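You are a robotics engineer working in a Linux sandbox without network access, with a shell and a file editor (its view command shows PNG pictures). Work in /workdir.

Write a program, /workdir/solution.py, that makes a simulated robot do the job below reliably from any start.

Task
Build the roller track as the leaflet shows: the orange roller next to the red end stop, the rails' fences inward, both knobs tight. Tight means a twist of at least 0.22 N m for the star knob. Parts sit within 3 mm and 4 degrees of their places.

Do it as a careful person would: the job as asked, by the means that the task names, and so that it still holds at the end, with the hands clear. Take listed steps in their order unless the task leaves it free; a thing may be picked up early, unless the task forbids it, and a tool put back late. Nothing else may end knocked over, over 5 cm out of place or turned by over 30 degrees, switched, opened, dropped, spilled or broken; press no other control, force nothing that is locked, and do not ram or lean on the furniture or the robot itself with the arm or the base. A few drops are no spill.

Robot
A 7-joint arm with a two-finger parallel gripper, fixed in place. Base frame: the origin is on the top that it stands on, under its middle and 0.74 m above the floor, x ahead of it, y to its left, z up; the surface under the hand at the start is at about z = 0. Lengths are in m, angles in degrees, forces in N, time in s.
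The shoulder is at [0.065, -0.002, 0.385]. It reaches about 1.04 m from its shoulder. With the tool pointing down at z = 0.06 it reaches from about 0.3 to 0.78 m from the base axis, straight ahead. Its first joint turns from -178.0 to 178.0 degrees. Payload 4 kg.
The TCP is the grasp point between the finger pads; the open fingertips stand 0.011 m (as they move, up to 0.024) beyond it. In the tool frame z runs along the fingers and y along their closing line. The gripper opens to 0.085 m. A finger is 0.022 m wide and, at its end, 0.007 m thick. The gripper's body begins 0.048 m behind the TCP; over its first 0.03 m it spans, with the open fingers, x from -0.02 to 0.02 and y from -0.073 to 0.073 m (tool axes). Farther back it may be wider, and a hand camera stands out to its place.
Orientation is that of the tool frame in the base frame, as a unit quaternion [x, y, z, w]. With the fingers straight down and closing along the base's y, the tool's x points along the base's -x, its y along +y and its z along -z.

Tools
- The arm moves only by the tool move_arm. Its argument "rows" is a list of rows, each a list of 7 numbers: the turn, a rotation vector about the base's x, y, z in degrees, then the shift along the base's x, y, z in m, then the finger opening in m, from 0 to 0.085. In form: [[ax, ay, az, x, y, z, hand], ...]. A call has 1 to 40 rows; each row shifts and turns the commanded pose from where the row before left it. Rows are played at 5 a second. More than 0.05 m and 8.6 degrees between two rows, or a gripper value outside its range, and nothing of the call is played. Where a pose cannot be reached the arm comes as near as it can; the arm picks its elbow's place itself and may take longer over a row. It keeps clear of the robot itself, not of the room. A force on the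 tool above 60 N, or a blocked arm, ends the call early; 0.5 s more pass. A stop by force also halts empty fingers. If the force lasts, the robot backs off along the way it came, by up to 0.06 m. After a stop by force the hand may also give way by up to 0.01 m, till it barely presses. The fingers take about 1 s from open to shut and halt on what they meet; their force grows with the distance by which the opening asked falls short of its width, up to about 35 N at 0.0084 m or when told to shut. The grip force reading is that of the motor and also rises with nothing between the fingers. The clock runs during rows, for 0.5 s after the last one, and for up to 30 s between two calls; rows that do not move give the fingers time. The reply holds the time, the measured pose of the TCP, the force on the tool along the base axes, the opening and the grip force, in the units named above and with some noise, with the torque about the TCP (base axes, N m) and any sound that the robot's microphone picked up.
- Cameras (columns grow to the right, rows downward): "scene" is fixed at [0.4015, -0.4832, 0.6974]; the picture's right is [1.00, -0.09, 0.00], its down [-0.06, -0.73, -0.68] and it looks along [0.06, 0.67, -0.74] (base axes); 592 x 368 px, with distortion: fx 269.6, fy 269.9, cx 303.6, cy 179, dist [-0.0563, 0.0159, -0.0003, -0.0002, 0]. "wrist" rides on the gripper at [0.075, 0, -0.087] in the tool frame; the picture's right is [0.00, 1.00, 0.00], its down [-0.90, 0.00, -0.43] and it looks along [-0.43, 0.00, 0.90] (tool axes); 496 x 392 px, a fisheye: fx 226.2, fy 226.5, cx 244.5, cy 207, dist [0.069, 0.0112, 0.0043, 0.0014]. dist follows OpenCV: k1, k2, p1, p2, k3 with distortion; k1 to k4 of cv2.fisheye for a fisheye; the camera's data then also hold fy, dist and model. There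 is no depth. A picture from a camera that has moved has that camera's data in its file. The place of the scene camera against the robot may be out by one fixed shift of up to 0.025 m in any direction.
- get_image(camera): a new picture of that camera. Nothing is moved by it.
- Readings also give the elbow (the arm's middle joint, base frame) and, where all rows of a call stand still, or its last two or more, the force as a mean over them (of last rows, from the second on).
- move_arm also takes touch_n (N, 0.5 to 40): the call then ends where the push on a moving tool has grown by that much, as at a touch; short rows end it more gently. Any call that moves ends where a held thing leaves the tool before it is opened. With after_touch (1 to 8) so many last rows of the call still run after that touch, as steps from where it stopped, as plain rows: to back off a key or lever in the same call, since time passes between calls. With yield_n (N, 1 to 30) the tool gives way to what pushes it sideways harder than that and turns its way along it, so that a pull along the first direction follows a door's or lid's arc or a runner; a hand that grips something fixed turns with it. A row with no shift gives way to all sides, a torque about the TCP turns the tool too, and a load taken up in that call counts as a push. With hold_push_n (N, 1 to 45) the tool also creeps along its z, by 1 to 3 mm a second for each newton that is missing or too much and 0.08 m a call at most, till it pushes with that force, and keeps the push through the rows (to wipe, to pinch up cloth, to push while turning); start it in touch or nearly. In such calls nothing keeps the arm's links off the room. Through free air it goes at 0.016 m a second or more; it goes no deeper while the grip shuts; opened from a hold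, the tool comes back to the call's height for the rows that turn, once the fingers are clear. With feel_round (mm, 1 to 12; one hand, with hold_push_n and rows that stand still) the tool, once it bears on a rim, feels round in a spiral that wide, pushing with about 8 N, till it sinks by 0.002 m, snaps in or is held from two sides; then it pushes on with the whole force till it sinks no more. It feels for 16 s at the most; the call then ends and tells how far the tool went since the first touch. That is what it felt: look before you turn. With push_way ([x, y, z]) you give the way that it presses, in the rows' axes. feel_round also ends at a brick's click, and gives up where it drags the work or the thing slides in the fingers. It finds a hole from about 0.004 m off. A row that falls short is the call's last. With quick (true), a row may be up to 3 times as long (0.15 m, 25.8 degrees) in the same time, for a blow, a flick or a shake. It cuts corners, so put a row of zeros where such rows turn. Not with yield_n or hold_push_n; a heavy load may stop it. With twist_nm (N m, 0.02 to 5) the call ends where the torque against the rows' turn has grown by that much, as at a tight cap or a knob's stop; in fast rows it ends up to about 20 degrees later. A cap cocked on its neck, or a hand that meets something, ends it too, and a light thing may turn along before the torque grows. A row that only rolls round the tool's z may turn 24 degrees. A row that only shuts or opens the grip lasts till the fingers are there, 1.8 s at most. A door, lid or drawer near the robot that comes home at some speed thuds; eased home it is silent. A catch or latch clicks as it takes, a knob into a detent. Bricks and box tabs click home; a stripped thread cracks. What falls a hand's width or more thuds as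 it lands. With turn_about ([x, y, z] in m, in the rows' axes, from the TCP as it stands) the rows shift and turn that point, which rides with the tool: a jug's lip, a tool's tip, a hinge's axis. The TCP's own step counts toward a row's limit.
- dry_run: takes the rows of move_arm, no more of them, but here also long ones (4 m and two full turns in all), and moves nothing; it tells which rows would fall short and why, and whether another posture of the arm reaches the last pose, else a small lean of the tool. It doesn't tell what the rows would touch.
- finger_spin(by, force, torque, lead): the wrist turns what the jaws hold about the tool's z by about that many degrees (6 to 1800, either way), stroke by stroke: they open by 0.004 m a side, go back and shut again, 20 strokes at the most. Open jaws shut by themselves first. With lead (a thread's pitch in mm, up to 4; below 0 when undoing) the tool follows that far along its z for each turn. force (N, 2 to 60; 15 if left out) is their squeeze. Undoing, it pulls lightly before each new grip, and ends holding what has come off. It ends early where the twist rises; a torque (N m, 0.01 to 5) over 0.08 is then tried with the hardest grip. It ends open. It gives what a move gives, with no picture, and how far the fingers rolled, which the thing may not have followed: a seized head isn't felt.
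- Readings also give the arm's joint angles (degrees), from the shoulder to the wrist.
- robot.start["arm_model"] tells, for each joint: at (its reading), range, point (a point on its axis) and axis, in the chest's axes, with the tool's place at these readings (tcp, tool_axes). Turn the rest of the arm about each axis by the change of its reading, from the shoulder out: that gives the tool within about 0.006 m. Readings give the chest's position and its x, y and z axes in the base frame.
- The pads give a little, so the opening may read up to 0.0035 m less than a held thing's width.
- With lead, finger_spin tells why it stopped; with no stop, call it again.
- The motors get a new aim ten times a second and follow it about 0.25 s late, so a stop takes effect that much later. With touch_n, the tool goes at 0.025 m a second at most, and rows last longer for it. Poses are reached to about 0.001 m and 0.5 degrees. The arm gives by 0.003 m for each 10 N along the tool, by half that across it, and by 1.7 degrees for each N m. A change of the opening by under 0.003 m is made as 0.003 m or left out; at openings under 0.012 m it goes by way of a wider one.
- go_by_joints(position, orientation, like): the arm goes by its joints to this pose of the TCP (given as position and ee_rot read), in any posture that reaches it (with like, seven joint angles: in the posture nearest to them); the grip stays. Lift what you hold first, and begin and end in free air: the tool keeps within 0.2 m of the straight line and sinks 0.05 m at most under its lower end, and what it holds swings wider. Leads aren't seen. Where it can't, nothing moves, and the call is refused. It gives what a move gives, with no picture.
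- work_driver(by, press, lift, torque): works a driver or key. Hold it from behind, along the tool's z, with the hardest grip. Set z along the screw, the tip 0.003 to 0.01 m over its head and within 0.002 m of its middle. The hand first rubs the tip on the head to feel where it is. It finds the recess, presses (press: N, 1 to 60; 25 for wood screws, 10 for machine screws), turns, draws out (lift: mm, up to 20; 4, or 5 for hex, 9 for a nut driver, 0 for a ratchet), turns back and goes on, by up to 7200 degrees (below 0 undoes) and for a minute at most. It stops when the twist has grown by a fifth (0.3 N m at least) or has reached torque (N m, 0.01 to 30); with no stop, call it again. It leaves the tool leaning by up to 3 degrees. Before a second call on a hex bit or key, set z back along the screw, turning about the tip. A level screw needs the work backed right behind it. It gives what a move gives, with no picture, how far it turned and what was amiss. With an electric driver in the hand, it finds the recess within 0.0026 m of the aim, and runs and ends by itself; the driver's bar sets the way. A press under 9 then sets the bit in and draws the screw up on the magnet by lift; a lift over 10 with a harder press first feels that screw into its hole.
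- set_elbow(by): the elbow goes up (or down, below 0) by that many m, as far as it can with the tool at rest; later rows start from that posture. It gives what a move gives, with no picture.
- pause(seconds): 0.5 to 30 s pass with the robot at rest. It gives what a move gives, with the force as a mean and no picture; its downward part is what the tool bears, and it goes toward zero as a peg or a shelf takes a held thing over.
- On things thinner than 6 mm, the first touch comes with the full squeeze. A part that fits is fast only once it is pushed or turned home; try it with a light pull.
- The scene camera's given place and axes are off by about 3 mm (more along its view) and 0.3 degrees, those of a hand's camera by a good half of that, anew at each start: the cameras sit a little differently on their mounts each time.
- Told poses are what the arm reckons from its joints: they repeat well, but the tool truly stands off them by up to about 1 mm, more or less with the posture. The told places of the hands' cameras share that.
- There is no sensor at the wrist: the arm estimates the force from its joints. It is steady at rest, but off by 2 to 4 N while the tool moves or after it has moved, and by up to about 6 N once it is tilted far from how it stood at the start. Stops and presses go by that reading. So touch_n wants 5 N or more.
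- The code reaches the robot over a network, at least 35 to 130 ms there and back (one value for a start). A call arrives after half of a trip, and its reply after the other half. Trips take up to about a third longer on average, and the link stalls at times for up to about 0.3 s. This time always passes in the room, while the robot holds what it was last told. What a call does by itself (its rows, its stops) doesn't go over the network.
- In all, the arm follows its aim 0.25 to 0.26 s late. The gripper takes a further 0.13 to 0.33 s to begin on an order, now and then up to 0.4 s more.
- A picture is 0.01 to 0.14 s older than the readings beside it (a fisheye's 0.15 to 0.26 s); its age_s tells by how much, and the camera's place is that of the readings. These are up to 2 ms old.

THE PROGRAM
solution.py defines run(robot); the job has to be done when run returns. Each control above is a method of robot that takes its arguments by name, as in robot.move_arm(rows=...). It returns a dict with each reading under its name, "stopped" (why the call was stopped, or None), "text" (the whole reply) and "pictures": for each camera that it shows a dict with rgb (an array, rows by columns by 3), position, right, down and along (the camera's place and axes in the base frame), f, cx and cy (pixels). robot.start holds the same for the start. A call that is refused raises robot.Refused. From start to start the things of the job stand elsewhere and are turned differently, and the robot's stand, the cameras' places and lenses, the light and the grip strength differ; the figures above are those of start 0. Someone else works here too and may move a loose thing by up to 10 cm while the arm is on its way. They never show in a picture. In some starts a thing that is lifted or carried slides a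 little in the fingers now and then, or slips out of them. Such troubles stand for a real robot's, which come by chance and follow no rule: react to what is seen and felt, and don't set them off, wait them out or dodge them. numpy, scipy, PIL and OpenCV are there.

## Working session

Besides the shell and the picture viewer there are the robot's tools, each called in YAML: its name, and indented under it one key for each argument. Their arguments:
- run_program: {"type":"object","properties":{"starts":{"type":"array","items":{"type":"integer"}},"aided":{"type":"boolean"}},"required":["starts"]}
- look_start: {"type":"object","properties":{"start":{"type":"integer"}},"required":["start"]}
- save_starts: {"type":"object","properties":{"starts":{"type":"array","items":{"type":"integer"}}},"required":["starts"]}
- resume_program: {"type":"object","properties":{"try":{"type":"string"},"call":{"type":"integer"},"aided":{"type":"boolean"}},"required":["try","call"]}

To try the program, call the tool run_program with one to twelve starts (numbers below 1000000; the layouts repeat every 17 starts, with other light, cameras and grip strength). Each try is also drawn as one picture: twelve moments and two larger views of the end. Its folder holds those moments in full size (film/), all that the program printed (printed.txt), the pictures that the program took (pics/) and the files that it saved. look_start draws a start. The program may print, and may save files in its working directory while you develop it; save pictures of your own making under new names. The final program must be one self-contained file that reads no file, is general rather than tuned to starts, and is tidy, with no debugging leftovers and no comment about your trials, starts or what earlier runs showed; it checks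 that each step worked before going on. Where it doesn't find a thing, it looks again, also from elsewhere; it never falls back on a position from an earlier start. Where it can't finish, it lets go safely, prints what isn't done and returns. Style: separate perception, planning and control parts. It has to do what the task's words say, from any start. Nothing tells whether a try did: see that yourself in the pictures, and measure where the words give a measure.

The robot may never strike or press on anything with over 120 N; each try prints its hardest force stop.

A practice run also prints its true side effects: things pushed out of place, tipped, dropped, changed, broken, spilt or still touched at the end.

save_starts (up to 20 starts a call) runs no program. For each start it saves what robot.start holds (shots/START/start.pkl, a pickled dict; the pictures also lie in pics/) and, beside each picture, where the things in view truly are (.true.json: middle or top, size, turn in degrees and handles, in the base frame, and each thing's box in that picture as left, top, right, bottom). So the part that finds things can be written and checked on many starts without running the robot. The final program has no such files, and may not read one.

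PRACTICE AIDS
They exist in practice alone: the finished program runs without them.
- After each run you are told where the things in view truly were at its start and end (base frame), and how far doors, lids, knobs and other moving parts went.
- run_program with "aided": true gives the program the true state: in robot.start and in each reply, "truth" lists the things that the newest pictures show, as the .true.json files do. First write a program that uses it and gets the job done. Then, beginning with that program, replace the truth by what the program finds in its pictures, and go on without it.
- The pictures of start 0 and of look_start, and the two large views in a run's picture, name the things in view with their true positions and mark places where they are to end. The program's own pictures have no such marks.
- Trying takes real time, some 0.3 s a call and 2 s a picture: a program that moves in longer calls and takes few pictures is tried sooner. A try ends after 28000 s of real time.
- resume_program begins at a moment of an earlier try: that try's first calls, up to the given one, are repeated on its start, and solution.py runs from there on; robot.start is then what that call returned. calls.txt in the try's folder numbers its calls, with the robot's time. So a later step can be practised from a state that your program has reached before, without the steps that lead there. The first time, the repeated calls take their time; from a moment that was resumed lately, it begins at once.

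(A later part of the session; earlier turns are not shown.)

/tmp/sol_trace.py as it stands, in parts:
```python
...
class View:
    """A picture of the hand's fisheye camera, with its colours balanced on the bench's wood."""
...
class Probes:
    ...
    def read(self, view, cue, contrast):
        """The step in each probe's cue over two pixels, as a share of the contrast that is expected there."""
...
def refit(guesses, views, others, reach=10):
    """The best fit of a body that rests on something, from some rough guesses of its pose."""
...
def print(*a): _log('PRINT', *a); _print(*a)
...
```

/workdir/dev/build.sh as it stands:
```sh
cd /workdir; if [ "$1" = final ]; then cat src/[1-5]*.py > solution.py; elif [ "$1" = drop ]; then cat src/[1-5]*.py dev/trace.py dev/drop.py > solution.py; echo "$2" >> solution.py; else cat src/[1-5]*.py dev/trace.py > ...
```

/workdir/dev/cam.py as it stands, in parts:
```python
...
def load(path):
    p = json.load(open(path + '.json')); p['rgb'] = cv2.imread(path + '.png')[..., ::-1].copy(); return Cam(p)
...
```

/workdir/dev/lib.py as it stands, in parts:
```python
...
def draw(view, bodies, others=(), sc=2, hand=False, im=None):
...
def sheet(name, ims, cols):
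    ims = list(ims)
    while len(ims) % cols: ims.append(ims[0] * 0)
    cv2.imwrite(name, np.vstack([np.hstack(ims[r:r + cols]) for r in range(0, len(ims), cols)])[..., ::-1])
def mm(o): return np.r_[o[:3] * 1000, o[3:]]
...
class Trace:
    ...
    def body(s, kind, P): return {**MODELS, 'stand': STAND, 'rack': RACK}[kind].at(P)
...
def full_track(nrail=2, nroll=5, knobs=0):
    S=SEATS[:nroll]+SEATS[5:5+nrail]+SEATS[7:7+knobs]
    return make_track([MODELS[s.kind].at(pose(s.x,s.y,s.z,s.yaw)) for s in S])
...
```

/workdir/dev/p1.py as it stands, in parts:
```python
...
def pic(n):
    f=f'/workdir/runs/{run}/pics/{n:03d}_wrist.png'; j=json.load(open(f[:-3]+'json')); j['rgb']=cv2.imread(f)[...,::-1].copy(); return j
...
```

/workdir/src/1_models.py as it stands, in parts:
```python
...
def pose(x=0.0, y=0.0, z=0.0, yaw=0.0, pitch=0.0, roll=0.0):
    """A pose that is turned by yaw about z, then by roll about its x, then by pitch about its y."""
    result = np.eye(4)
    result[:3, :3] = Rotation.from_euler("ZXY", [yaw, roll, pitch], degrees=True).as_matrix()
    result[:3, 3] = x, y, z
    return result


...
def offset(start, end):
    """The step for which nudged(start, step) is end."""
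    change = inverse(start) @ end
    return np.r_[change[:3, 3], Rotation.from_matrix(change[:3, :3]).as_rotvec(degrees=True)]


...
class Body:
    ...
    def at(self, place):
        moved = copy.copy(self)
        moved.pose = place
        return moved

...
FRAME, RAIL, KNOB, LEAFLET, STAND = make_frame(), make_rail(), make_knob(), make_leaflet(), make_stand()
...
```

View /workdir/m1.png

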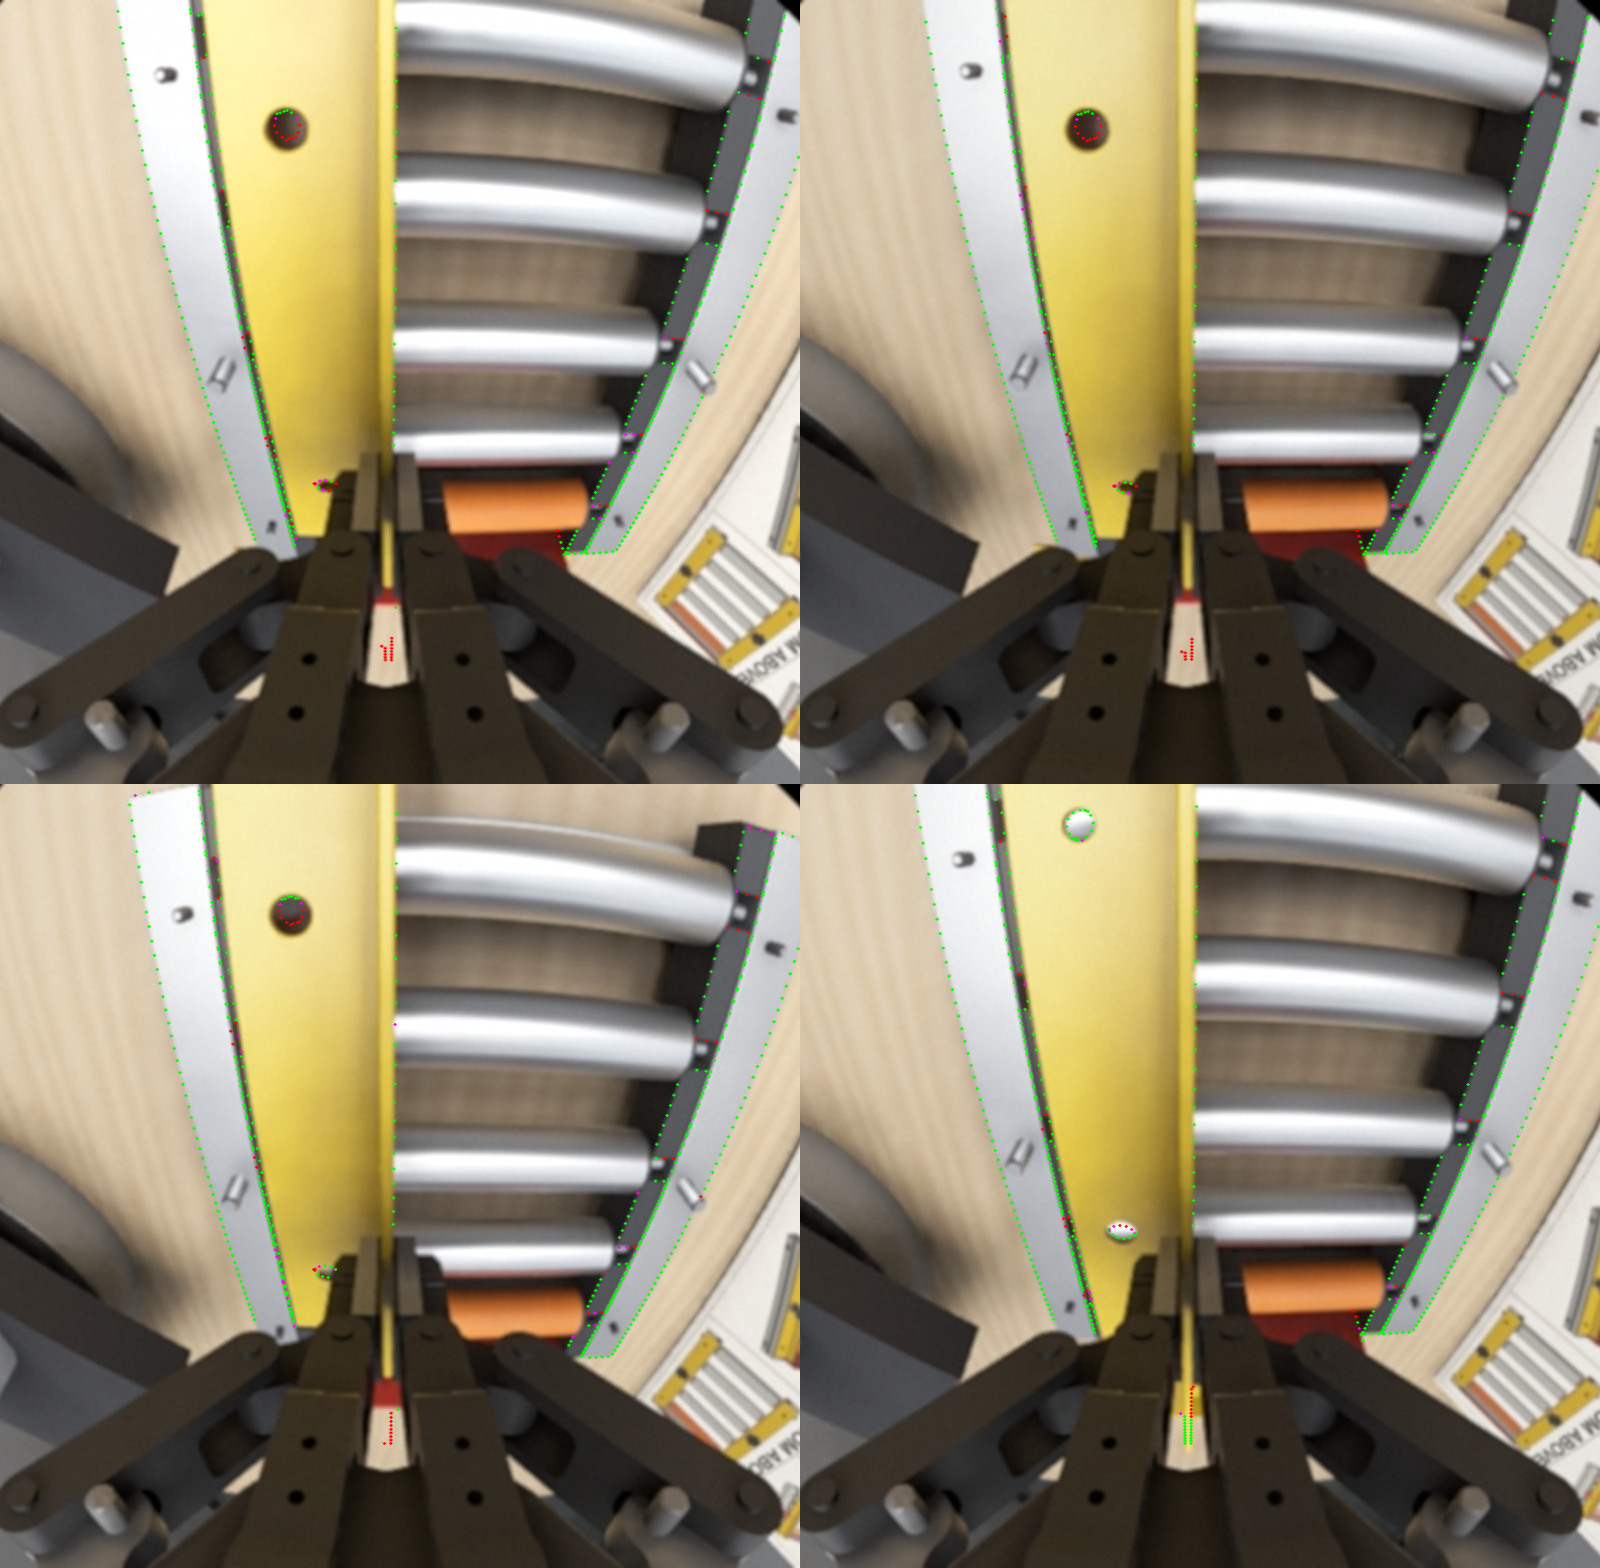

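```bash
cd /workdir; cat > dev/p2.py <<'E'
exec(open('/workdir/dev/p1.py').read().split("v0,g,r")[0])
ims=[]; rail=RAIL.at(pose(0.0338,-0.3179,0,-55)); O=[RAIL.at(pose(0.1328,-0.3028,0,-43.4)),STAND,full_track(0,5).at(pose(0.304,-0.163,0,-135))]
for n in (136,139):
    p=pic(n); v=View(p,0.0223,m2); v.rgb=p['rgb']
    a=refit([rail],[v],O,reach=14); print(n,round(a.support,2),round(a.weakest,2),mm(offset(rail.pose,a.body.pose)))
    for dx in (-0.11,0.11):
        b=refit([a.body.at(a.body.pose@pose(dx))],[v],O,reach=14); print('   ',dx,round(b.support,2),round(b.weakest,2),mm(offset(rail.pose,b.body.pose)))
    rail=a.body; ims.append(draw(v,[a.body],O,sc=2)[:, 100:900])
sheet('/workdir/m1.png',ims,2)
E
python3 dev/p2.py
```

```text
[ 0.43  0.33 -2.31]
[ 0.41  0.31 -2.31]
136 0.89 0.83 [ 0.05  0.03 -0.11  0.02 -0.04  0.01]
    -0.11 0.55 0.2 [-108.41   -0.12   -0.11    0.01   -0.03    0.06]
    0.11 0.66 0.35 [112.23   0.01   0.33   0.03  -0.04  -0.01]
139 0.93 0.77 [-0.35  0.   -0.05  0.02 -0.05  0.06]
    -0.11 0.56 0.17 [-108.58   -0.37   -0.31   -0.     -0.03    0.2 ]
    0.11 0.7 0.37 [107.5    0.04   0.28   0.02  -0.06   0.03]
```

View /workdir/m1.png

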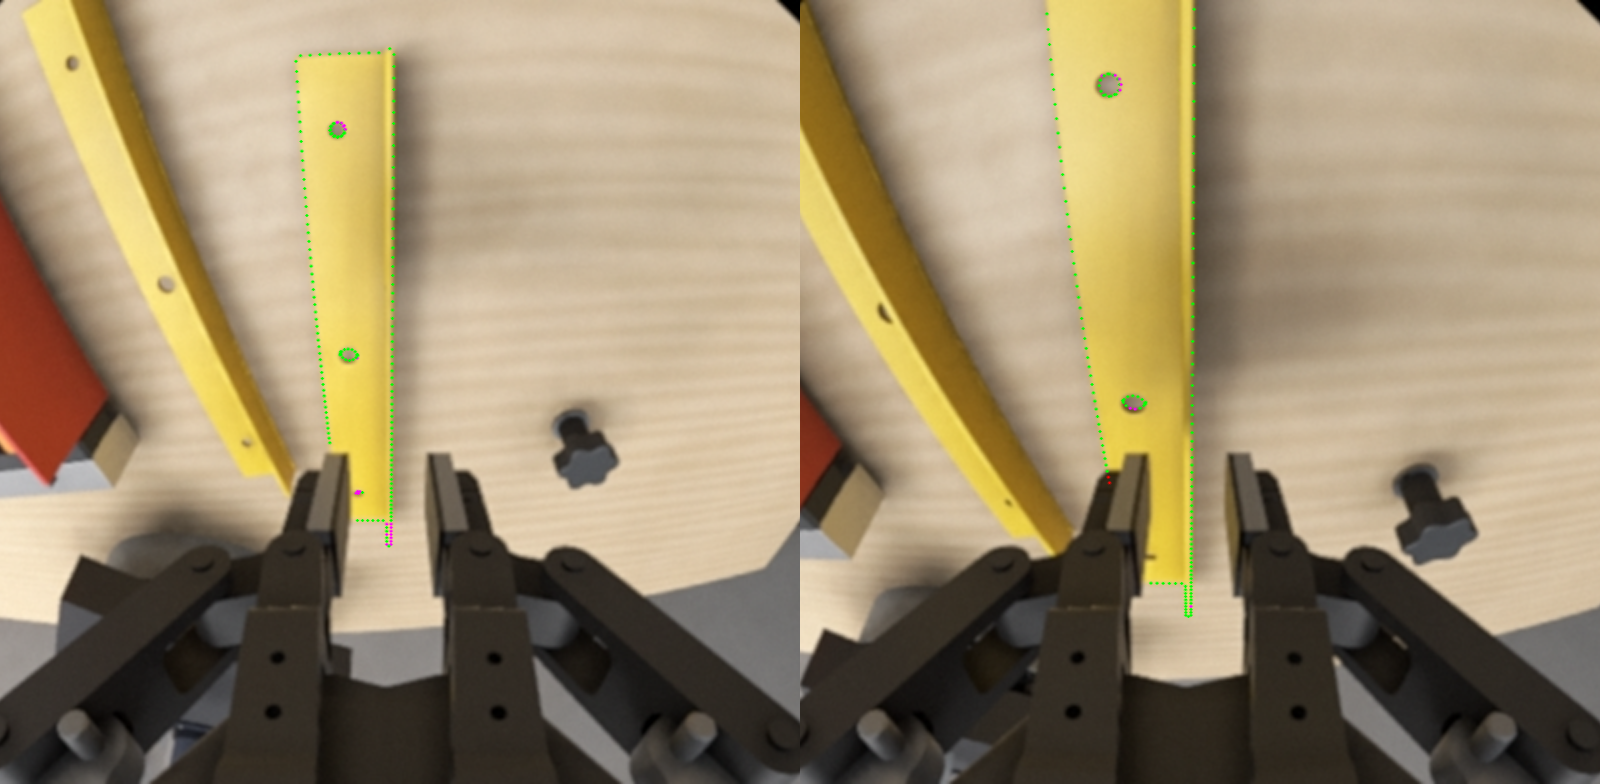

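```bash
cd /workdir; sh dev/build.sh final; md5sum solution.py
```

```text
1994 solution.py
2f1162bcc8502c9d824ae0b5b70d08cb  solution.py
```

run_program:
  starts: [241,290,291,293,294,295,297,301,303,304,310,311]

```text
start 241: the program ran to its end; ended at 539 s after 321 calls; force stops 0; side effects: none; picture: runs/043_start241/film.png
truly, at the start (base frame, m): steel roller middle [0.33, 0.637, 0.019], turned -90.0 degrees; steel roller middle [0.33, 0.413, 0.019], turned -90.0 degrees; steel roller middle [0.33, 0.525, 0.019], turned -90.0 degrees; steel roller middle [0.33, 0.469, 0.019], turned -90.0 degrees; brake roller middle [0.33, 0.581, 0.019], turned -90.0 degrees; guide rail middle [0.374, 0.005, 0.013], turned 3.0 degrees; guide rail middle [0.281, -0.093, 0.013], turned -8.0 degrees; star knob middle [0.145, -0.219, 0.02], turned -29.0 degrees; star knob middle [0.328, -0.179, 0.02], turned -169.0 degrees; leaflet middle [0.623, 0.285, 0.133], turned -87.0 degrees; track frame middle [0.33, 0.2, 0.039], turned -90.0 degrees
truly, at the end (base frame, m): steel roller middle [0.33, 0.207, 0.038], turned -90.0 degrees; steel roller middle [0.33, 0.319, 0.038], turned -90.0 degrees; steel roller middle [0.33, 0.153, 0.038], turned -90.0 degrees; steel roller middle [0.331, 0.265, 0.038], turned -90.0 degrees; brake roller middle [0.33, 0.096, 0.038], turned -90.0 degrees; guide rail middle [0.231, 0.201, 0.059], turned 90.0 degrees; guide rail middle [0.429, 0.2, 0.059], turned -90.0 degrees; star knob middle [0.227, 0.2, 0.068], turned 106.0 degrees; star knob middle [0.433, 0.2, 0.068], turned -97.0 degrees; track frame middle [0.33, 0.2, 0.039], turned -90.0 degrees; leaflet middle [0.623, 0.285, 0.133], turned -87.0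 degrees
The roller track is built.

start 290: the program ran to its end; ended at 560 s after 356 calls; force stops 0; side effects: none; picture: runs/043_start290/film.png
truly, at the start (base frame, m): steel roller middle [0.28, 0.587, 0.019], turned -90.0 degrees; steel roller middle [0.28, 0.363, 0.019], turned -90.0 degrees; steel roller middle [0.28, 0.475, 0.019], turned -90.0 degrees; steel roller middle [0.28, 0.419, 0.019], turned -90.0 degrees; brake roller middle [0.28, 0.531, 0.019], turned -90.0 degrees; guide rail middle [0.298, -0.07, 0.013], turned 2.0 degrees; guide rail middle [0.3, -0.156, 0.013], turned -1.0 degrees; star knob middle [0.26, -0.322, 0.02], turned 6.0 degrees; star knob middle [0.531, -0.177, 0.02], turned 26.0 degrees; leaflet middle [0.528, 0.236, 0.133], turned -88.0 degrees; track frame middle [0.28, 0.15, 0.039], turned -90.0 degrees
truly, at the end (base frame, m): steel roller middle [0.28, 0.157, 0.038], turned -90.0 degrees; steel roller middle [0.28, 0.269, 0.038], turned -90.0 degrees; steel roller middle [0.28, 0.102, 0.038], turned -90.0 degrees; steel roller middle [0.28, 0.213, 0.038], turned -90.0 degrees; brake roller middle [0.281, 0.046, 0.038], turned -90.0 degrees; guide rail middle [0.379, 0.15, 0.059], turned -90.0 degrees; guide rail middle [0.181, 0.15, 0.059], turned 90.0 degrees; star knob middle [0.383, 0.15, 0.068], turned 86.0 degrees; star knob middle [0.177, 0.15, 0.068], turned 113.0 degrees; leaflet middle [0.528, 0.236, 0.133], turned -88.0 degrees; track frame middle [0.28, 0.15, 0.039], turned -90.0 degrees
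The roller track is built.

start 291: the program ran to its end; ended at 573 s after 326 calls; force stops 0; side effects: none; picture: runs/043_start291/film.png
truly, at the start (base frame, m): steel roller middle [0.28, 0.687, 0.019], turned -90.0 degrees; steel roller middle [0.28, 0.463, 0.019], turned -90.0 degrees; steel roller middle [0.28, 0.575, 0.019], turned -90.0 degrees; steel roller middle [0.28, 0.519, 0.019], turned -90.0 degrees; brake roller middle [0.28, 0.631, 0.019], turned -90.0 degrees; guide rail middle [0.372, 0.046, 0.013], turned -3.0 degrees; guide rail middle [0.298, -0.024, 0.013], turned 1.0 degrees; star knob middle [0.274, -0.17, 0.02], turned -96.0 degrees; star knob middle [0.468, -0.126, 0.02], turned -19.0 degrees; track frame middle [0.28, 0.25, 0.039], turned -90.0 degrees; leaflet middle [0.582, 0.389, 0.133], turned -80.0 degrees
truly, at the end (base frame, m): steel roller middle [0.281, 0.259, 0.038], turned -90.0 degrees; steel roller middle [0.28, 0.369, 0.038], turned -90.0 degrees; steel roller middle [0.28, 0.202, 0.038], turned -90.0 degrees; steel roller middle [0.281, 0.313, 0.038], turned -90.0 degrees; brake roller middle [0.281, 0.146, 0.038], turned -90.0 degrees; guide rail middle [0.182, 0.251, 0.059], turned 90.0 degrees; guide rail middle [0.379, 0.249, 0.059], turned -90.0 degrees; star knob middle [0.177, 0.25, 0.068], turned -10.0 degrees; star knob middle [0.383, 0.25, 0.068], turned 22.0 degrees; track frame middle [0.28, 0.25, 0.039], turned -90.0 degrees; leaflet middle [0.582, 0.389, 0.133], turned -80.0 degrees
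The roller track is built.

start 293: the program ran to its end; ended at 3289 s after 1470 calls; force stops 0; side effects: none; picture: runs/043_start293/film.png
truly, at the start (base frame, m): steel roller middle [0.33, 0.737, 0.019], turned -90.0 degrees; steel roller middle [0.33, 0.513, 0.019], turned -90.0 degrees; steel roller middle [0.33, 0.625, 0.019], turned -90.0 degrees; steel roller middle [0.33, 0.569, 0.019], turned -90.0 degrees; brake roller middle [0.33, 0.681, 0.019], turned -90.0 degrees; guide rail middle [0.329, 0.087, 0.013], turned -8.0 degrees; guide rail middle [0.354, -0.044, 0.013], turned 15.0 degrees; star knob middle [0.151, -0.095, 0.02], turned -124.0 degrees; star knob middle [0.283, -0.14, 0.02], turned -111.0 degrees; leaflet middle [0.631, 0.32, 0.133], turned -105.0 degrees; track frame middle [0.33, 0.3, 0.039], turned -90.0 degrees
truly, at the end (base frame, m): steel roller middle [0.33, 0.308, 0.038], turned -90.0 degrees; steel roller middle [0.33, 0.419, 0.038], turned -90.0 degrees; steel roller middle [0.33, 0.251, 0.038], turned -90.0 degrees; steel roller middle [0.331, 0.363, 0.038], turned -90.0 degrees; brake roller middle [0.329, 0.196, 0.038], turned -90.0 degrees; guide rail middle [0.231, 0.3, 0.059], turned 90.0 degrees; guide rail middle [0.429, 0.3, 0.059], turned -90.0 degrees; star knob middle [0.433, 0.3, 0.068], turned -97.0 degrees; star knob middle [0.227, 0.3, 0.068], turned 103.0 degrees; track frame middle [0.33, 0.3, 0.039], turned -90.0 degrees; leaflet middle [0.631, 0.32, 0.133], turned -105.0 degrees
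Setback: the rail slipped out of the fingers
Setback: the hand can't get at the rail
Setback: the knob is not where it was seen
Setback: the knob slipped out of the fingers
Setback: no knob was found
Setback: the knob is not where it was seen
The roller track is built.

start 294: the program ran to its end; ended at 563 s after 358 calls; force stops 0; side effects: none; picture: runs/043_start294/film.png
truly, at the start (base frame, m): steel roller middle [0.28, 0.537, 0.019], turned -90.0 degrees; steel roller middle [0.28, 0.313, 0.019], turned -90.0 degrees; steel roller middle [0.28, 0.425, 0.019], turned -90.0 degrees; steel roller middle [0.28, 0.369, 0.019], turned -90.0 degrees; brake roller middle [0.28, 0.481, 0.019], turned -90.0 degrees; guide rail middle [0.283, -0.136, 0.013], turned -7.0 degrees; guide rail middle [0.28, -0.225, 0.013], turned 4.0 degrees; star knob middle [0.248, -0.332, 0.02], turned -22.0 degrees; star knob middle [0.392, -0.349, 0.02], turned 39.0 degrees; leaflet middle [0.553, 0.183, 0.133], turned -94.0 degrees; track frame middle [0.28, 0.1, 0.039], turned -90.0 degrees
truly, at the end (base frame, m): steel roller middle [0.281, 0.052, 0.038], turned -90.0 degrees; steel roller middle [0.281, 0.22, 0.038], turned -90.0 degrees; steel roller middle [0.281, 0.109, 0.038], turned -90.0 degrees; steel roller middle [0.28, 0.164, 0.038], turned -90.0 degrees; brake roller middle [0.281, -0.003, 0.038], turned -90.0 degrees; guide rail middle [0.379, 0.1, 0.059], turned -90.0 degrees; guide rail middle [0.181, 0.1, 0.059], turned 90.0 degrees; star knob middle [0.383, 0.1, 0.068], turned 68.0 degrees; star knob middle [0.177, 0.101, 0.068], turned 91.0 degrees; track frame middle [0.28, 0.1, 0.039], turned -90.0 degrees; leaflet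 middle [0.553, 0.183, 0.133], turned -94.0 degrees
The roller track is built.

start 295: the program ran to its end; ended at 601 s after 356 calls; force stops 0; side effects: none; picture: runs/043_start295/film.png
truly, at the start (base frame, m): steel roller middle [0.33, 0.337, 0.019], turned -90.0 degrees; steel roller middle [0.33, 0.113, 0.019], turned -90.0 degrees; steel roller middle [0.33, 0.225, 0.019], turned -90.0 degrees; steel roller middle [0.33, 0.169, 0.019], turned -90.0 degrees; brake roller middle [0.33, 0.281, 0.019], turned -90.0 degrees; guide rail middle [0.357, -0.313, 0.013], turned 9.0 degrees; guide rail middle [0.314, -0.392, 0.013], turned 0.0 degrees; star knob middle [0.215, -0.563, 0.02], turned -128.0 degrees; star knob middle [0.359, -0.48, 0.02], turned -173.0 degrees; leaflet middle [0.645, -0.202, 0.133], turned -86.0 degrees; track frame middle [0.33, -0.1, 0.039], turned -90.0 degrees
truly, at the end (base frame, m): steel roller middle [0.33, -0.093, 0.038], turned -90.0 degrees; steel roller middle [0.33, 0.019, 0.038], turned -90.0 degrees; steel roller middle [0.33, -0.149, 0.038], turned -90.0 degrees; steel roller middle [0.331, -0.035, 0.038], turned -90.0 degrees; brake roller middle [0.33, -0.203, 0.038], turned -90.0 degrees; guide rail middle [0.429, -0.099, 0.059], turned -90.0 degrees; guide rail middle [0.23, -0.101, 0.059], turned 90.0 degrees; star knob middle [0.433, -0.1, 0.068], turned -76.0 degrees; star knob middle [0.227, -0.1, 0.068], turned -152.0 degrees; track frame middle [0.33, -0.1, 0.039], turned -90.0 degrees; leaflet middle [0.645, -0.202, 0.133], turned -86.0 degrees
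The roller track is built.

start 297: the program ran to its end; ended at 520 s after 321 calls; force stops 0; side effects: none; picture: runs/043_start297/film.png
truly, at the start (base frame, m): steel roller middle [0.33, 0.737, 0.019], turned -90.0 degrees; steel roller middle [0.33, 0.513, 0.019], turned -90.0 degrees; steel roller middle [0.33, 0.625, 0.019], turned -90.0 degrees; steel roller middle [0.33, 0.569, 0.019], turned -90.0 degrees; brake roller middle [0.33, 0.681, 0.019], turned -90.0 degrees; guide rail middle [0.333, 0.096, 0.013], turned -5.0 degrees; guide rail middle [0.294, -0.033, 0.013], turned 3.0 degrees; star knob middle [0.256, -0.191, 0.02], turned -147.0 degrees; star knob middle [0.393, -0.116, 0.02], turned 37.0 degrees; track frame middle [0.33, 0.3, 0.039], turned -90.0 degrees; leaflet middle [0.594, 0.246, 0.133], turned -92.0 degrees
truly, at the end (base frame, m): steel roller middle [0.33, 0.308, 0.038], turned -90.0 degrees; steel roller middle [0.33, 0.421, 0.038], turned -90.0 degrees; steel roller middle [0.33, 0.251, 0.038], turned -90.0 degrees; steel roller middle [0.33, 0.365, 0.038], turned -90.0 degrees; brake roller middle [0.33, 0.196, 0.038], turned -90.0 degrees; guide rail middle [0.231, 0.301, 0.059], turned 90.0 degrees; guide rail middle [0.429, 0.3, 0.059], turned -90.0 degrees; star knob middle [0.227, 0.3, 0.068], turned -64.0 degrees; star knob middle [0.433, 0.3, 0.068], turned 93.0 degrees; track frame middle [0.33, 0.3, 0.039], turned -90.0 degrees; leaflet middle [0.594, 0.246, 0.133], turned -92.0 degrees
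The roller track is built.

start 301: the program ran to its end; ended at 962 s after 531 calls; force stops 0; side effects: none; picture: runs/043_start301/film.png
truly, at the start (base frame, m): steel roller middle [0.28, 0.587, 0.019], turned -90.0 degrees; steel roller middle [0.28, 0.363, 0.019], turned -90.0 degrees; steel roller middle [0.28, 0.475, 0.019], turned -90.0 degrees; steel roller middle [0.28, 0.419, 0.019], turned -90.0 degrees; brake roller middle [0.28, 0.531, 0.019], turned -90.0 degrees; guide rail middle [0.23, -0.099, 0.013], turned 1.0 degrees; guide rail middle [0.27, -0.165, 0.013], turned 3.0 degrees; star knob middle [0.229, -0.311, 0.02], turned 85.0 degrees; star knob middle [0.434, -0.236, 0.02], turned 19.0 degrees; leaflet middle [0.566, 0.209, 0.133], turned -73.0 degrees; track frame middle [0.28, 0.15, 0.039], turned -90.0 degrees
truly, at the end (base frame, m): steel roller middle [0.279, 0.102, 0.038], turned -90.0 degrees; steel roller middle [0.281, 0.271, 0.038], turned -90.0 degrees; steel roller middle [0.28, 0.158, 0.038], turned -90.0 degrees; steel roller middle [0.28, 0.214, 0.038], turned -90.0 degrees; brake roller middle [0.279, 0.047, 0.038], turned -90.0 degrees; guide rail middle [0.181, 0.151, 0.059], turned 90.0 degrees; guide rail middle [0.378, 0.149, 0.059], turned -90.0 degrees; star knob middle [0.177, 0.15, 0.068], turned -142.0 degrees; star knob middle [0.383, 0.15, 0.068], turned 71.0 degrees; track frame middle [0.28, 0.15, 0.039], turned -90.0 degrees; leaflet middle [0.566, 0.209, 0.133], turned -73.0 degrees
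Setback: the knob slipped out of the fingers
The roller track is built.

start 303: the program ran to its end; ended at 543 s after 324 calls; force stops 0; side effects: none; picture: runs/043_start303/film.png
truly, at the start (base frame, m): steel roller middle [0.33, 0.737, 0.019], turned -90.0 degrees; steel roller middle [0.33, 0.513, 0.019], turned -90.0 degrees; steel roller middle [0.33, 0.625, 0.019], turned -90.0 degrees; steel roller middle [0.33, 0.569, 0.019], turned -90.0 degrees; brake roller middle [0.33, 0.681, 0.019], turned -90.0 degrees; guide rail middle [0.29, 0.108, 0.013], turned 2.0 degrees; guide rail middle [0.424, -0.028, 0.013], turned -27.0 degrees; star knob middle [0.288, -0.17, 0.02], turned -59.0 degrees; star knob middle [0.423, -0.155, 0.02], turned -138.0 degrees; track frame middle [0.33, 0.3, 0.039], turned -90.0 degrees; leaflet middle [0.635, 0.377, 0.133], turned -85.0 degrees
truly, at the end (base frame, m): steel roller middle [0.33, 0.308, 0.038], turned -90.0 degrees; steel roller middle [0.33, 0.419, 0.038], turned -90.0 degrees; steel roller middle [0.33, 0.253, 0.038], turned -90.0 degrees; steel roller middle [0.33, 0.364, 0.038], turned -90.0 degrees; brake roller middle [0.33, 0.196, 0.038], turned -90.0 degrees; guide rail middle [0.429, 0.301, 0.059], turned -90.0 degrees; guide rail middle [0.231, 0.301, 0.059], turned 90.0 degrees; star knob middle [0.227, 0.3, 0.068], turned 51.0 degrees; star knob middle [0.433, 0.3, 0.068], turned -90.0 degrees; track frame middle [0.33, 0.3, 0.039], turned -90.0 degrees; leaflet middle [0.635, 0.377, 0.133], turned -85.0 degrees
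The roller track is built.

start 304: the program ran to its end; ended at 569 s after 357 calls; force stops 0; side effects: none; picture: runs/043_start304/film.png
truly, at the start (base frame, m): steel roller middle [0.613, 0.146, 0.019], turned -135.0 degrees; steel roller middle [0.455, -0.012, 0.019], turned -135.0 degrees; steel roller middle [0.534, 0.067, 0.019], turned -135.0 degrees; steel roller middle [0.494, 0.028, 0.019], turned -135.0 degrees; brake roller middle [0.573, 0.107, 0.019], turned -135.0 degrees; guide rail middle [0.13, -0.305, 0.013], turned -43.0 degrees; guide rail middle [0.031, -0.32, 0.013], turned -55.0 degrees; star knob middle [-0.104, -0.353, 0.02], turned 168.0 degrees; star knob middle [0.095, -0.617, 0.02], turned -117.0 degrees; leaflet middle [0.453, -0.462, 0.133], turned -134.0 degrees; track frame middle [0.304, -0.163, 0.039], turned -135.0 degrees
truly, at the end (base frame, m): steel roller middle [0.27, -0.196, 0.038], turned -135.0 degrees; steel roller middle [0.389, -0.078, 0.038], turned -135.0 degrees; steel roller middle [0.31, -0.158, 0.038], turned -135.0 degrees; steel roller middle [0.349, -0.117, 0.038], turned -135.0 degrees; brake roller middle [0.231, -0.236, 0.038], turned -135.0 degrees; guide rail middle [0.374, -0.232, 0.059], turned -135.0 degrees; guide rail middle [0.235, -0.092, 0.059], turned 45.0 degrees; star knob middle [0.377, -0.235, 0.068], turned -107.0 degrees; star knob middle [0.231, -0.09, 0.068], turned -39.0 degrees; track frame middle [0.304, -0.162, 0.039], turned -135.0 degrees; leaflet middle [0.453, -0.462, 0.133], turned -134.0 degrees
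The roller track is built.

start 310: the program ran to its end; ended at 580 s after 331 calls; force stops 0; side effects: none; picture: runs/043_start310/film.png
truly, at the start (base frame, m): steel roller middle [0.33, 0.737, 0.019], turned -90.0 degrees; steel roller middle [0.33, 0.513, 0.019], turned -90.0 degrees; steel roller middle [0.33, 0.625, 0.019], turned -90.0 degrees; steel roller middle [0.33, 0.569, 0.019], turned -90.0 degrees; brake roller middle [0.33, 0.681, 0.019], turned -90.0 degrees; guide rail middle [0.329, 0.087, 0.013], turned -8.0 degrees; guide rail middle [0.354, -0.044, 0.013], turned 15.0 degrees; star knob middle [0.151, -0.095, 0.02], turned -124.0 degrees; star knob middle [0.283, -0.14, 0.02], turned -111.0 degrees; track frame middle [0.33, 0.3, 0.039], turned -90.0 degrees; leaflet middle [0.631, 0.32, 0.133], turned -105.0 degrees
truly, at the end (base frame, m): steel roller middle [0.33, 0.309, 0.038], turned -90.0 degrees; steel roller middle [0.331, 0.419, 0.038], turned -90.0 degrees; steel roller middle [0.331, 0.251, 0.038], turned -90.0 degrees; steel roller middle [0.33, 0.363, 0.038], turned -90.0 degrees; brake roller middle [0.331, 0.196, 0.038], turned -90.0 degrees; guide rail middle [0.429, 0.299, 0.059], turned -90.0 degrees; guide rail middle [0.232, 0.301, 0.059], turned 90.0 degrees; star knob middle [0.227, 0.3, 0.068], turned -72.0 degrees; star knob middle [0.433, 0.3, 0.068], turned -32.0 degrees; track frame middle [0.33, 0.3, 0.039], turned -90.0 degrees; leaflet middle [0.631, 0.32, 0.133], turned -105.0 degrees
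The roller track is built.

start 311: the program ran to its end; ended at 581 s after 356 calls; force stops 0; side effects: none; picture: runs/043_start311/film.png
truly, at the start (base frame, m): steel roller middle [0.28, 0.537, 0.019], turned -90.0 degrees; steel roller middle [0.28, 0.313, 0.019], turned -90.0 degrees; steel roller middle [0.28, 0.425, 0.019], turned -90.0 degrees; steel roller middle [0.28, 0.369, 0.019], turned -90.0 degrees; brake roller middle [0.28, 0.481, 0.019], turned -90.0 degrees; guide rail middle [0.283, -0.136, 0.013], turned -7.0 degrees; guide rail middle [0.28, -0.225, 0.013], turned 4.0 degrees; star knob middle [0.248, -0.332, 0.02], turned -22.0 degrees; star knob middle [0.392, -0.349, 0.02], turned 40.0 degrees; leaflet middle [0.553, 0.183, 0.133], turned -94.0 degrees; track frame middle [0.28, 0.1, 0.039], turned -90.0 degrees
truly, at the end (base frame, m): steel roller middle [0.279, 0.109, 0.038], turned -90.0 degrees; steel roller middle [0.28, 0.22, 0.038], turned -90.0 degrees; steel roller middle [0.28, 0.053, 0.038], turned -90.0 degrees; steel roller middle [0.28, 0.164, 0.038], turned -90.0 degrees; brake roller middle [0.28, -0.003, 0.038], turned -90.0 degrees; guide rail middle [0.379, 0.1, 0.059], turned -90.0 degrees; guide rail middle [0.181, 0.101, 0.059], turned 90.0 degrees; star knob middle [0.383, 0.1, 0.068], turned 72.0 degrees; star knob middle [0.177, 0.1, 0.068], turned 97.0 degrees; track frame middle [0.28, 0.1, 0.039], turned -90.0 degrees; leaflet middle [0.553, 0.183, 0.133], turned -94.0 degrees
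The roller track is built.
```

View /workdir/runs/043_start293/film.png

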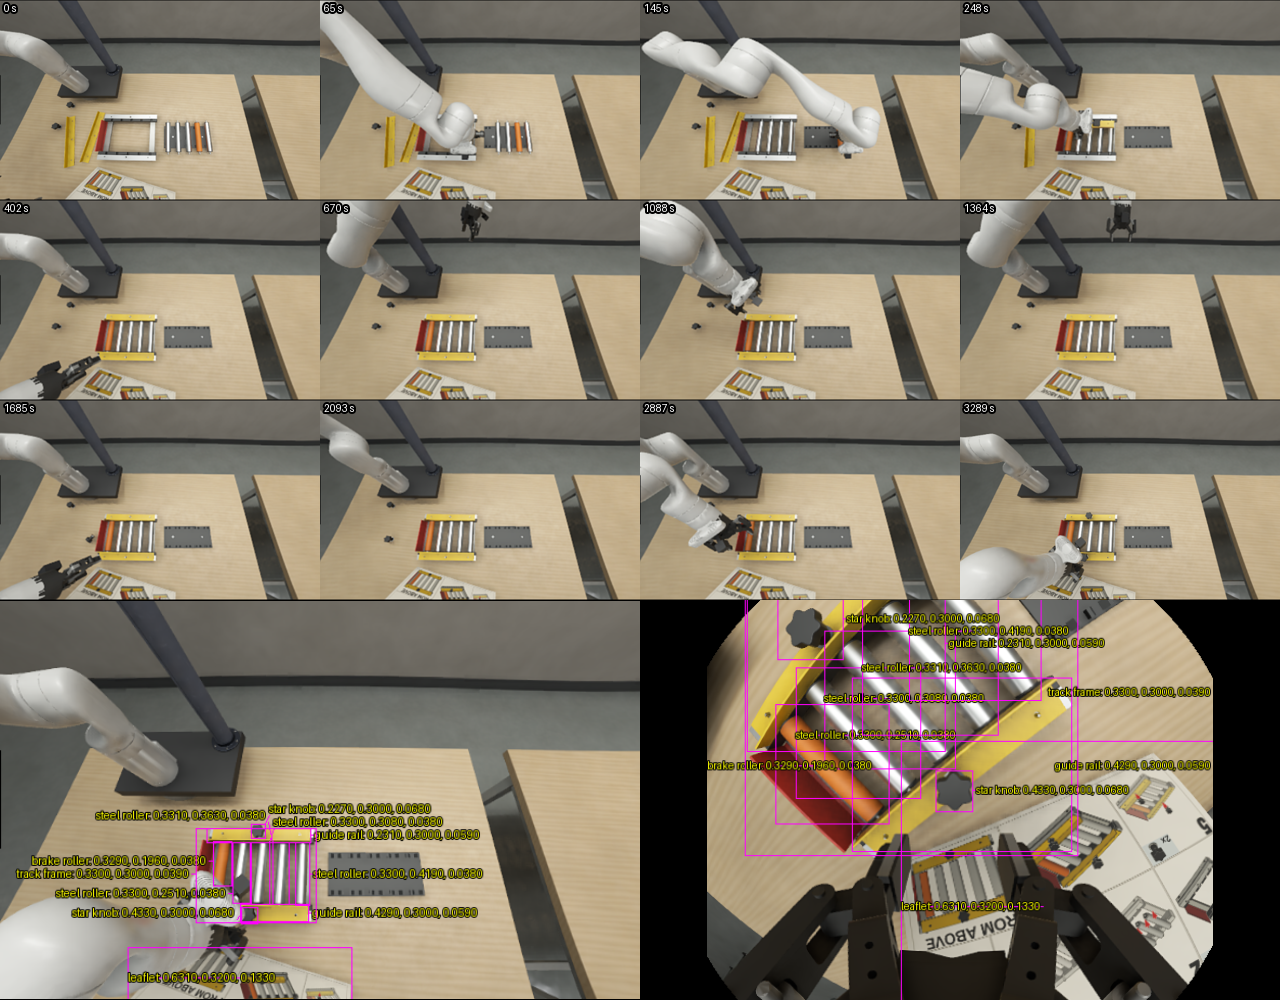

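```bash
cd /workdir; md5sum solution.py old/final_041.py; python3 - <<'E'
import json,glob
fs=sorted(glob.glob('/workdir/runs/043_start293/pics/*_wrist.json'),key=lambda f:int(f.split('/')[-1].split('_')[0]))
print(len(fs))
for f in fs[25:]:
    j=json.load(open(f)); p=j['position']; a=j['along']; s=(0.03-p[2])/a[2]
    print(f.split('/')[-1].split('_')[0], 'S' if p[2]>.38 else '(%d %d)'%(1000*(p[0]+s*a[0]),1000*(p[1]+s*a[1])),end='; ')
E
```

```text
2f1162bcc8502c9d824ae0b5b70d08cb  solution.py
2f1162bcc8502c9d824ae0b5b70d08cb  old/final_041.py
403
132 (322 194); 135 (309 72); 139 (340 67); 148 S; 151 S; 155 S; 158 S; 161 S; 165 (302 -33); 168 (304 -42); 171 (288 -31); 175 (306 -23); 179 (309 71); 182 (341 65); 189 (293 284); 197 (249 282); 202 S; 205 S; 208 S; 212 S; 215 S; 219 (342 -65); 222 (372 -57); 228 (365 314); 237 (410 314); 242 S; 245 S; 248 S; 251 S; 255 S; 259 (180 212); 262 (154 222); 265 (143 149); 268 (200 196); 271 (380 260); 275 (333 255); 278 (297 192); 281 (368 215); 285 (-18 411); 288 (-81 266); 291 (-36 219); 295 (-87 284); 298 (-81 289); 301 (-79 269); 304 (-64 511); 310 (-109 407); 313 (-92 378); 317 (-79 459); 322 (-80 443); 325 (-71 430); 328 (19 558); 332 S; 335 S; 338 S; 341 S; 344 S; 348 (180 212); 351 (153 222); 354 (145 150); 357 (199 195); 360 (382 258); 363 (334 257); 366 (298 192); 369 (366 213); 373 (-78 434); 376 (-137 219); 379 (-45 162); 382 (-77 428); 385 (-130 252); 389 (-63 206); 392 (421 92); 395 (328 127); 398 (299 114); 401 (327 127); 405 S; 408 S; 411 S; 414 S; 417 S; 422 (178 213); 425 (153 222); 428 (143 148); 431 (200 196); 434 (381 259); 437 (333 257); 440 (297 189); 443 (368 215); 447 (395 739); 451 S; 454 S; 457 S; 460 S; 463 S; 468 (178 214); 471 (154 223); 474 (143 150); 477 (200 194); 480 (380 259); 483 (335 257); 486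 (295 190); 489 (368 214); 492 (-33 312); 496 (-58 273); 499 (0 203); 502 (149 419); 505 (-102 338); 508 (-97 337); 511 (-90 311); 515 (319 129); 518 (222 135); 521 (200 121); 524 (218 137); 527 (-50 596); 530 (-64 565); 534 (-45 567); 537 (-27 572); 540 S; 543 S; 546 S; 549 S; 552 S; 556 (177 213); 559 (154 222); 562 (145 150); 565 (198 194); 568 (381 260); 573 (336 254); 576 (298 193); 579 (366 215); 582 (-61 277); 586 (-66 282); 589 (-53 187); 592 (-21 149); 595 (46 335); 598 (-42 182); 601 (14 121); 604 (-35 483); 610 (-88 361); 613 (-64 321); 616 (25 460); 619 S; 624 S; 627 S; 630 S; 633 S; 638 (177 213); 641 (155 221); 644 (143 151); 647 (199 197); 650 (381 258); 653 (334 257); 656 (297 192); 659 (368 213); 662 (18 521); 665 (-82 332); 668 (-21 262); 672 (124 480); 675 (-11 504); 678 (-90 335); 681 (-39 273); 684 (90 449); 687 (-113 372); 690 (-112 367); 693 (-99 337); 697 (-70 245); 701 (269 -121); 704 (288 -146); 713 S; 716 S; 719 S; 722 S; 725 S; 729 (180 214); 732 (157 224); 736 (142 150); 739 (201 196); 742 (379 259); 745 (335 257); 748 (296 192); 751 (369 212); 754 (298 94); 757 (301 85); 760 (283 87); 763 (296 100); 766 (362 145); 769 (369 105); 782 S; 785 S; 788 S; 791 S; 794 S; 797 (180 214); 800 (157 222); 803 (144 150); 806 (200 196); 809 (380 258); 813 (335 257); 816 (296 193); 819 (367 213); 822 (278 57); 825 (277 57); 828 (247 50); 831 (277 57); 834 (-109 350); 837 (-123 255); 840 (-112 351); 843 (-59 460); 849 (-90 378); 852 (-88 358); 855 (22 422); 858 (-72 247); 861 (-5 177); 864 S; 867 S; 870 S; 873 S; 876 S; 879 (179 213); 882 (155 222); 885 (143 150); 889 (200 195); 892 (381 258); 895 (333 256); 898 (299 192); 901 (368 216); 904 (271 55); 907 (271 56); 910 (240 47); 913 (271 54); 916 S; 919 S; 922 S; 925 S; 928 S; 933 (179 212); 936 (155 223); 939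 (144 149); 942 (200 197); 945 (380 258); 948 (334 256); 951 (298 191); 954 (368 215); 957 (271 56); 960 (270 56); 963 (240 47); 966 (270 56); 969 (341 79); 972 (372 53); 985 S; 988 S; 991 S; 994 S; 997 S; 1000 (178 214); 1003 (155 223); 1006 (143 147); 1009 (201 197); 1012 (380 258); 1015 (335 257); 1018 (296 191); 1021 (367 214); 1024 (49 438); 1027 (-58 263); 1030 (3 187); 1033 (155 411); 1037 (-67 328); 1040 (-78 307); 1043 (-38 258); 1046 (-80 419); 1049 (-107 334); 1052 (-99 311); 1055 (36 502); 1058 (-61 331); 1061 (-9 264); 1064 (127 463); 1067 S; 1070 S; 1073 S; 1076 S; 1079 S; 1083 (179 212); 1086 (154 223); 1089 (143 149); 1092 (203 195); 1095 (380 259); 1098 (333 257); 1101 (297 193); 1104 (368 213); 1107 (-50 175); 1110 (-3 130); 1113 (-58 267); 1116 (-65 274); 1119 (28 507); 1122 (-70 326); 1125 (-13 257); 1128 (125 464); 1131 (-78 359); 1134 (-88 336); 1137 (-51 291); 1140 (51 442); 1144 S; 1147 S; 1150 S; 1153 S; 1156 S; 1160 (180 213); 1163 (155 223); 1166 (143 147); 1169 (200 197); 1172 (381 259); 1175 (335 258); 1178 (295 190); 1181 (368 214); 1184 (-75 355); 1187 (-87 331); 1190 (-45 282); 1193 (69 438); 1196 (-137 191); 1199 (-51 176); 1203 (-5 135); 1206 (-123 364); 1209 (-114 369); 1212 (-113 347); 1216 S; 1219 S; 1222 S; 1225 S; 1228 S; 1231 (179 214); 1234 (154 223); 1237 (143 147); 1240 (199 196); 1243 (381 258); 1246 (335 257); 1249 (295 190); 1252 (367 215); 1255 (8 427); 1258 (-73 266); 1261 (-20 210); 1265 (-57 262); 1268 (-79 249); 1271 (-30 197); 1274 (-98 288); 1277 (-95 287); 1280 (-85 264); 1283 (-76 434); 1288 (-80 418); 1291 (-60 382); 1294 (22 521); 1297 S; 1300 S; 1303 S; 1306 S; 1309 S; 1312 (179 214); 1315 (155 222); 1318 (144 151); 1321 (200 195); 1325 (380 259); 1328 (334 256); 1331 (297 191); 1334 (369 214); 1337 (334 -27); 1340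 (359 -47); 1346 (227 286); 1425 (290 699); 1429 S; 1432 S; 1435 S; 1438 S; 1441 S; 1444 (382 257); 1447 (337 256); 1450 (297 192); 1453 (369 216); 1456 (111 -92); 1459 (155 -95); 1465 (405 232); 
```

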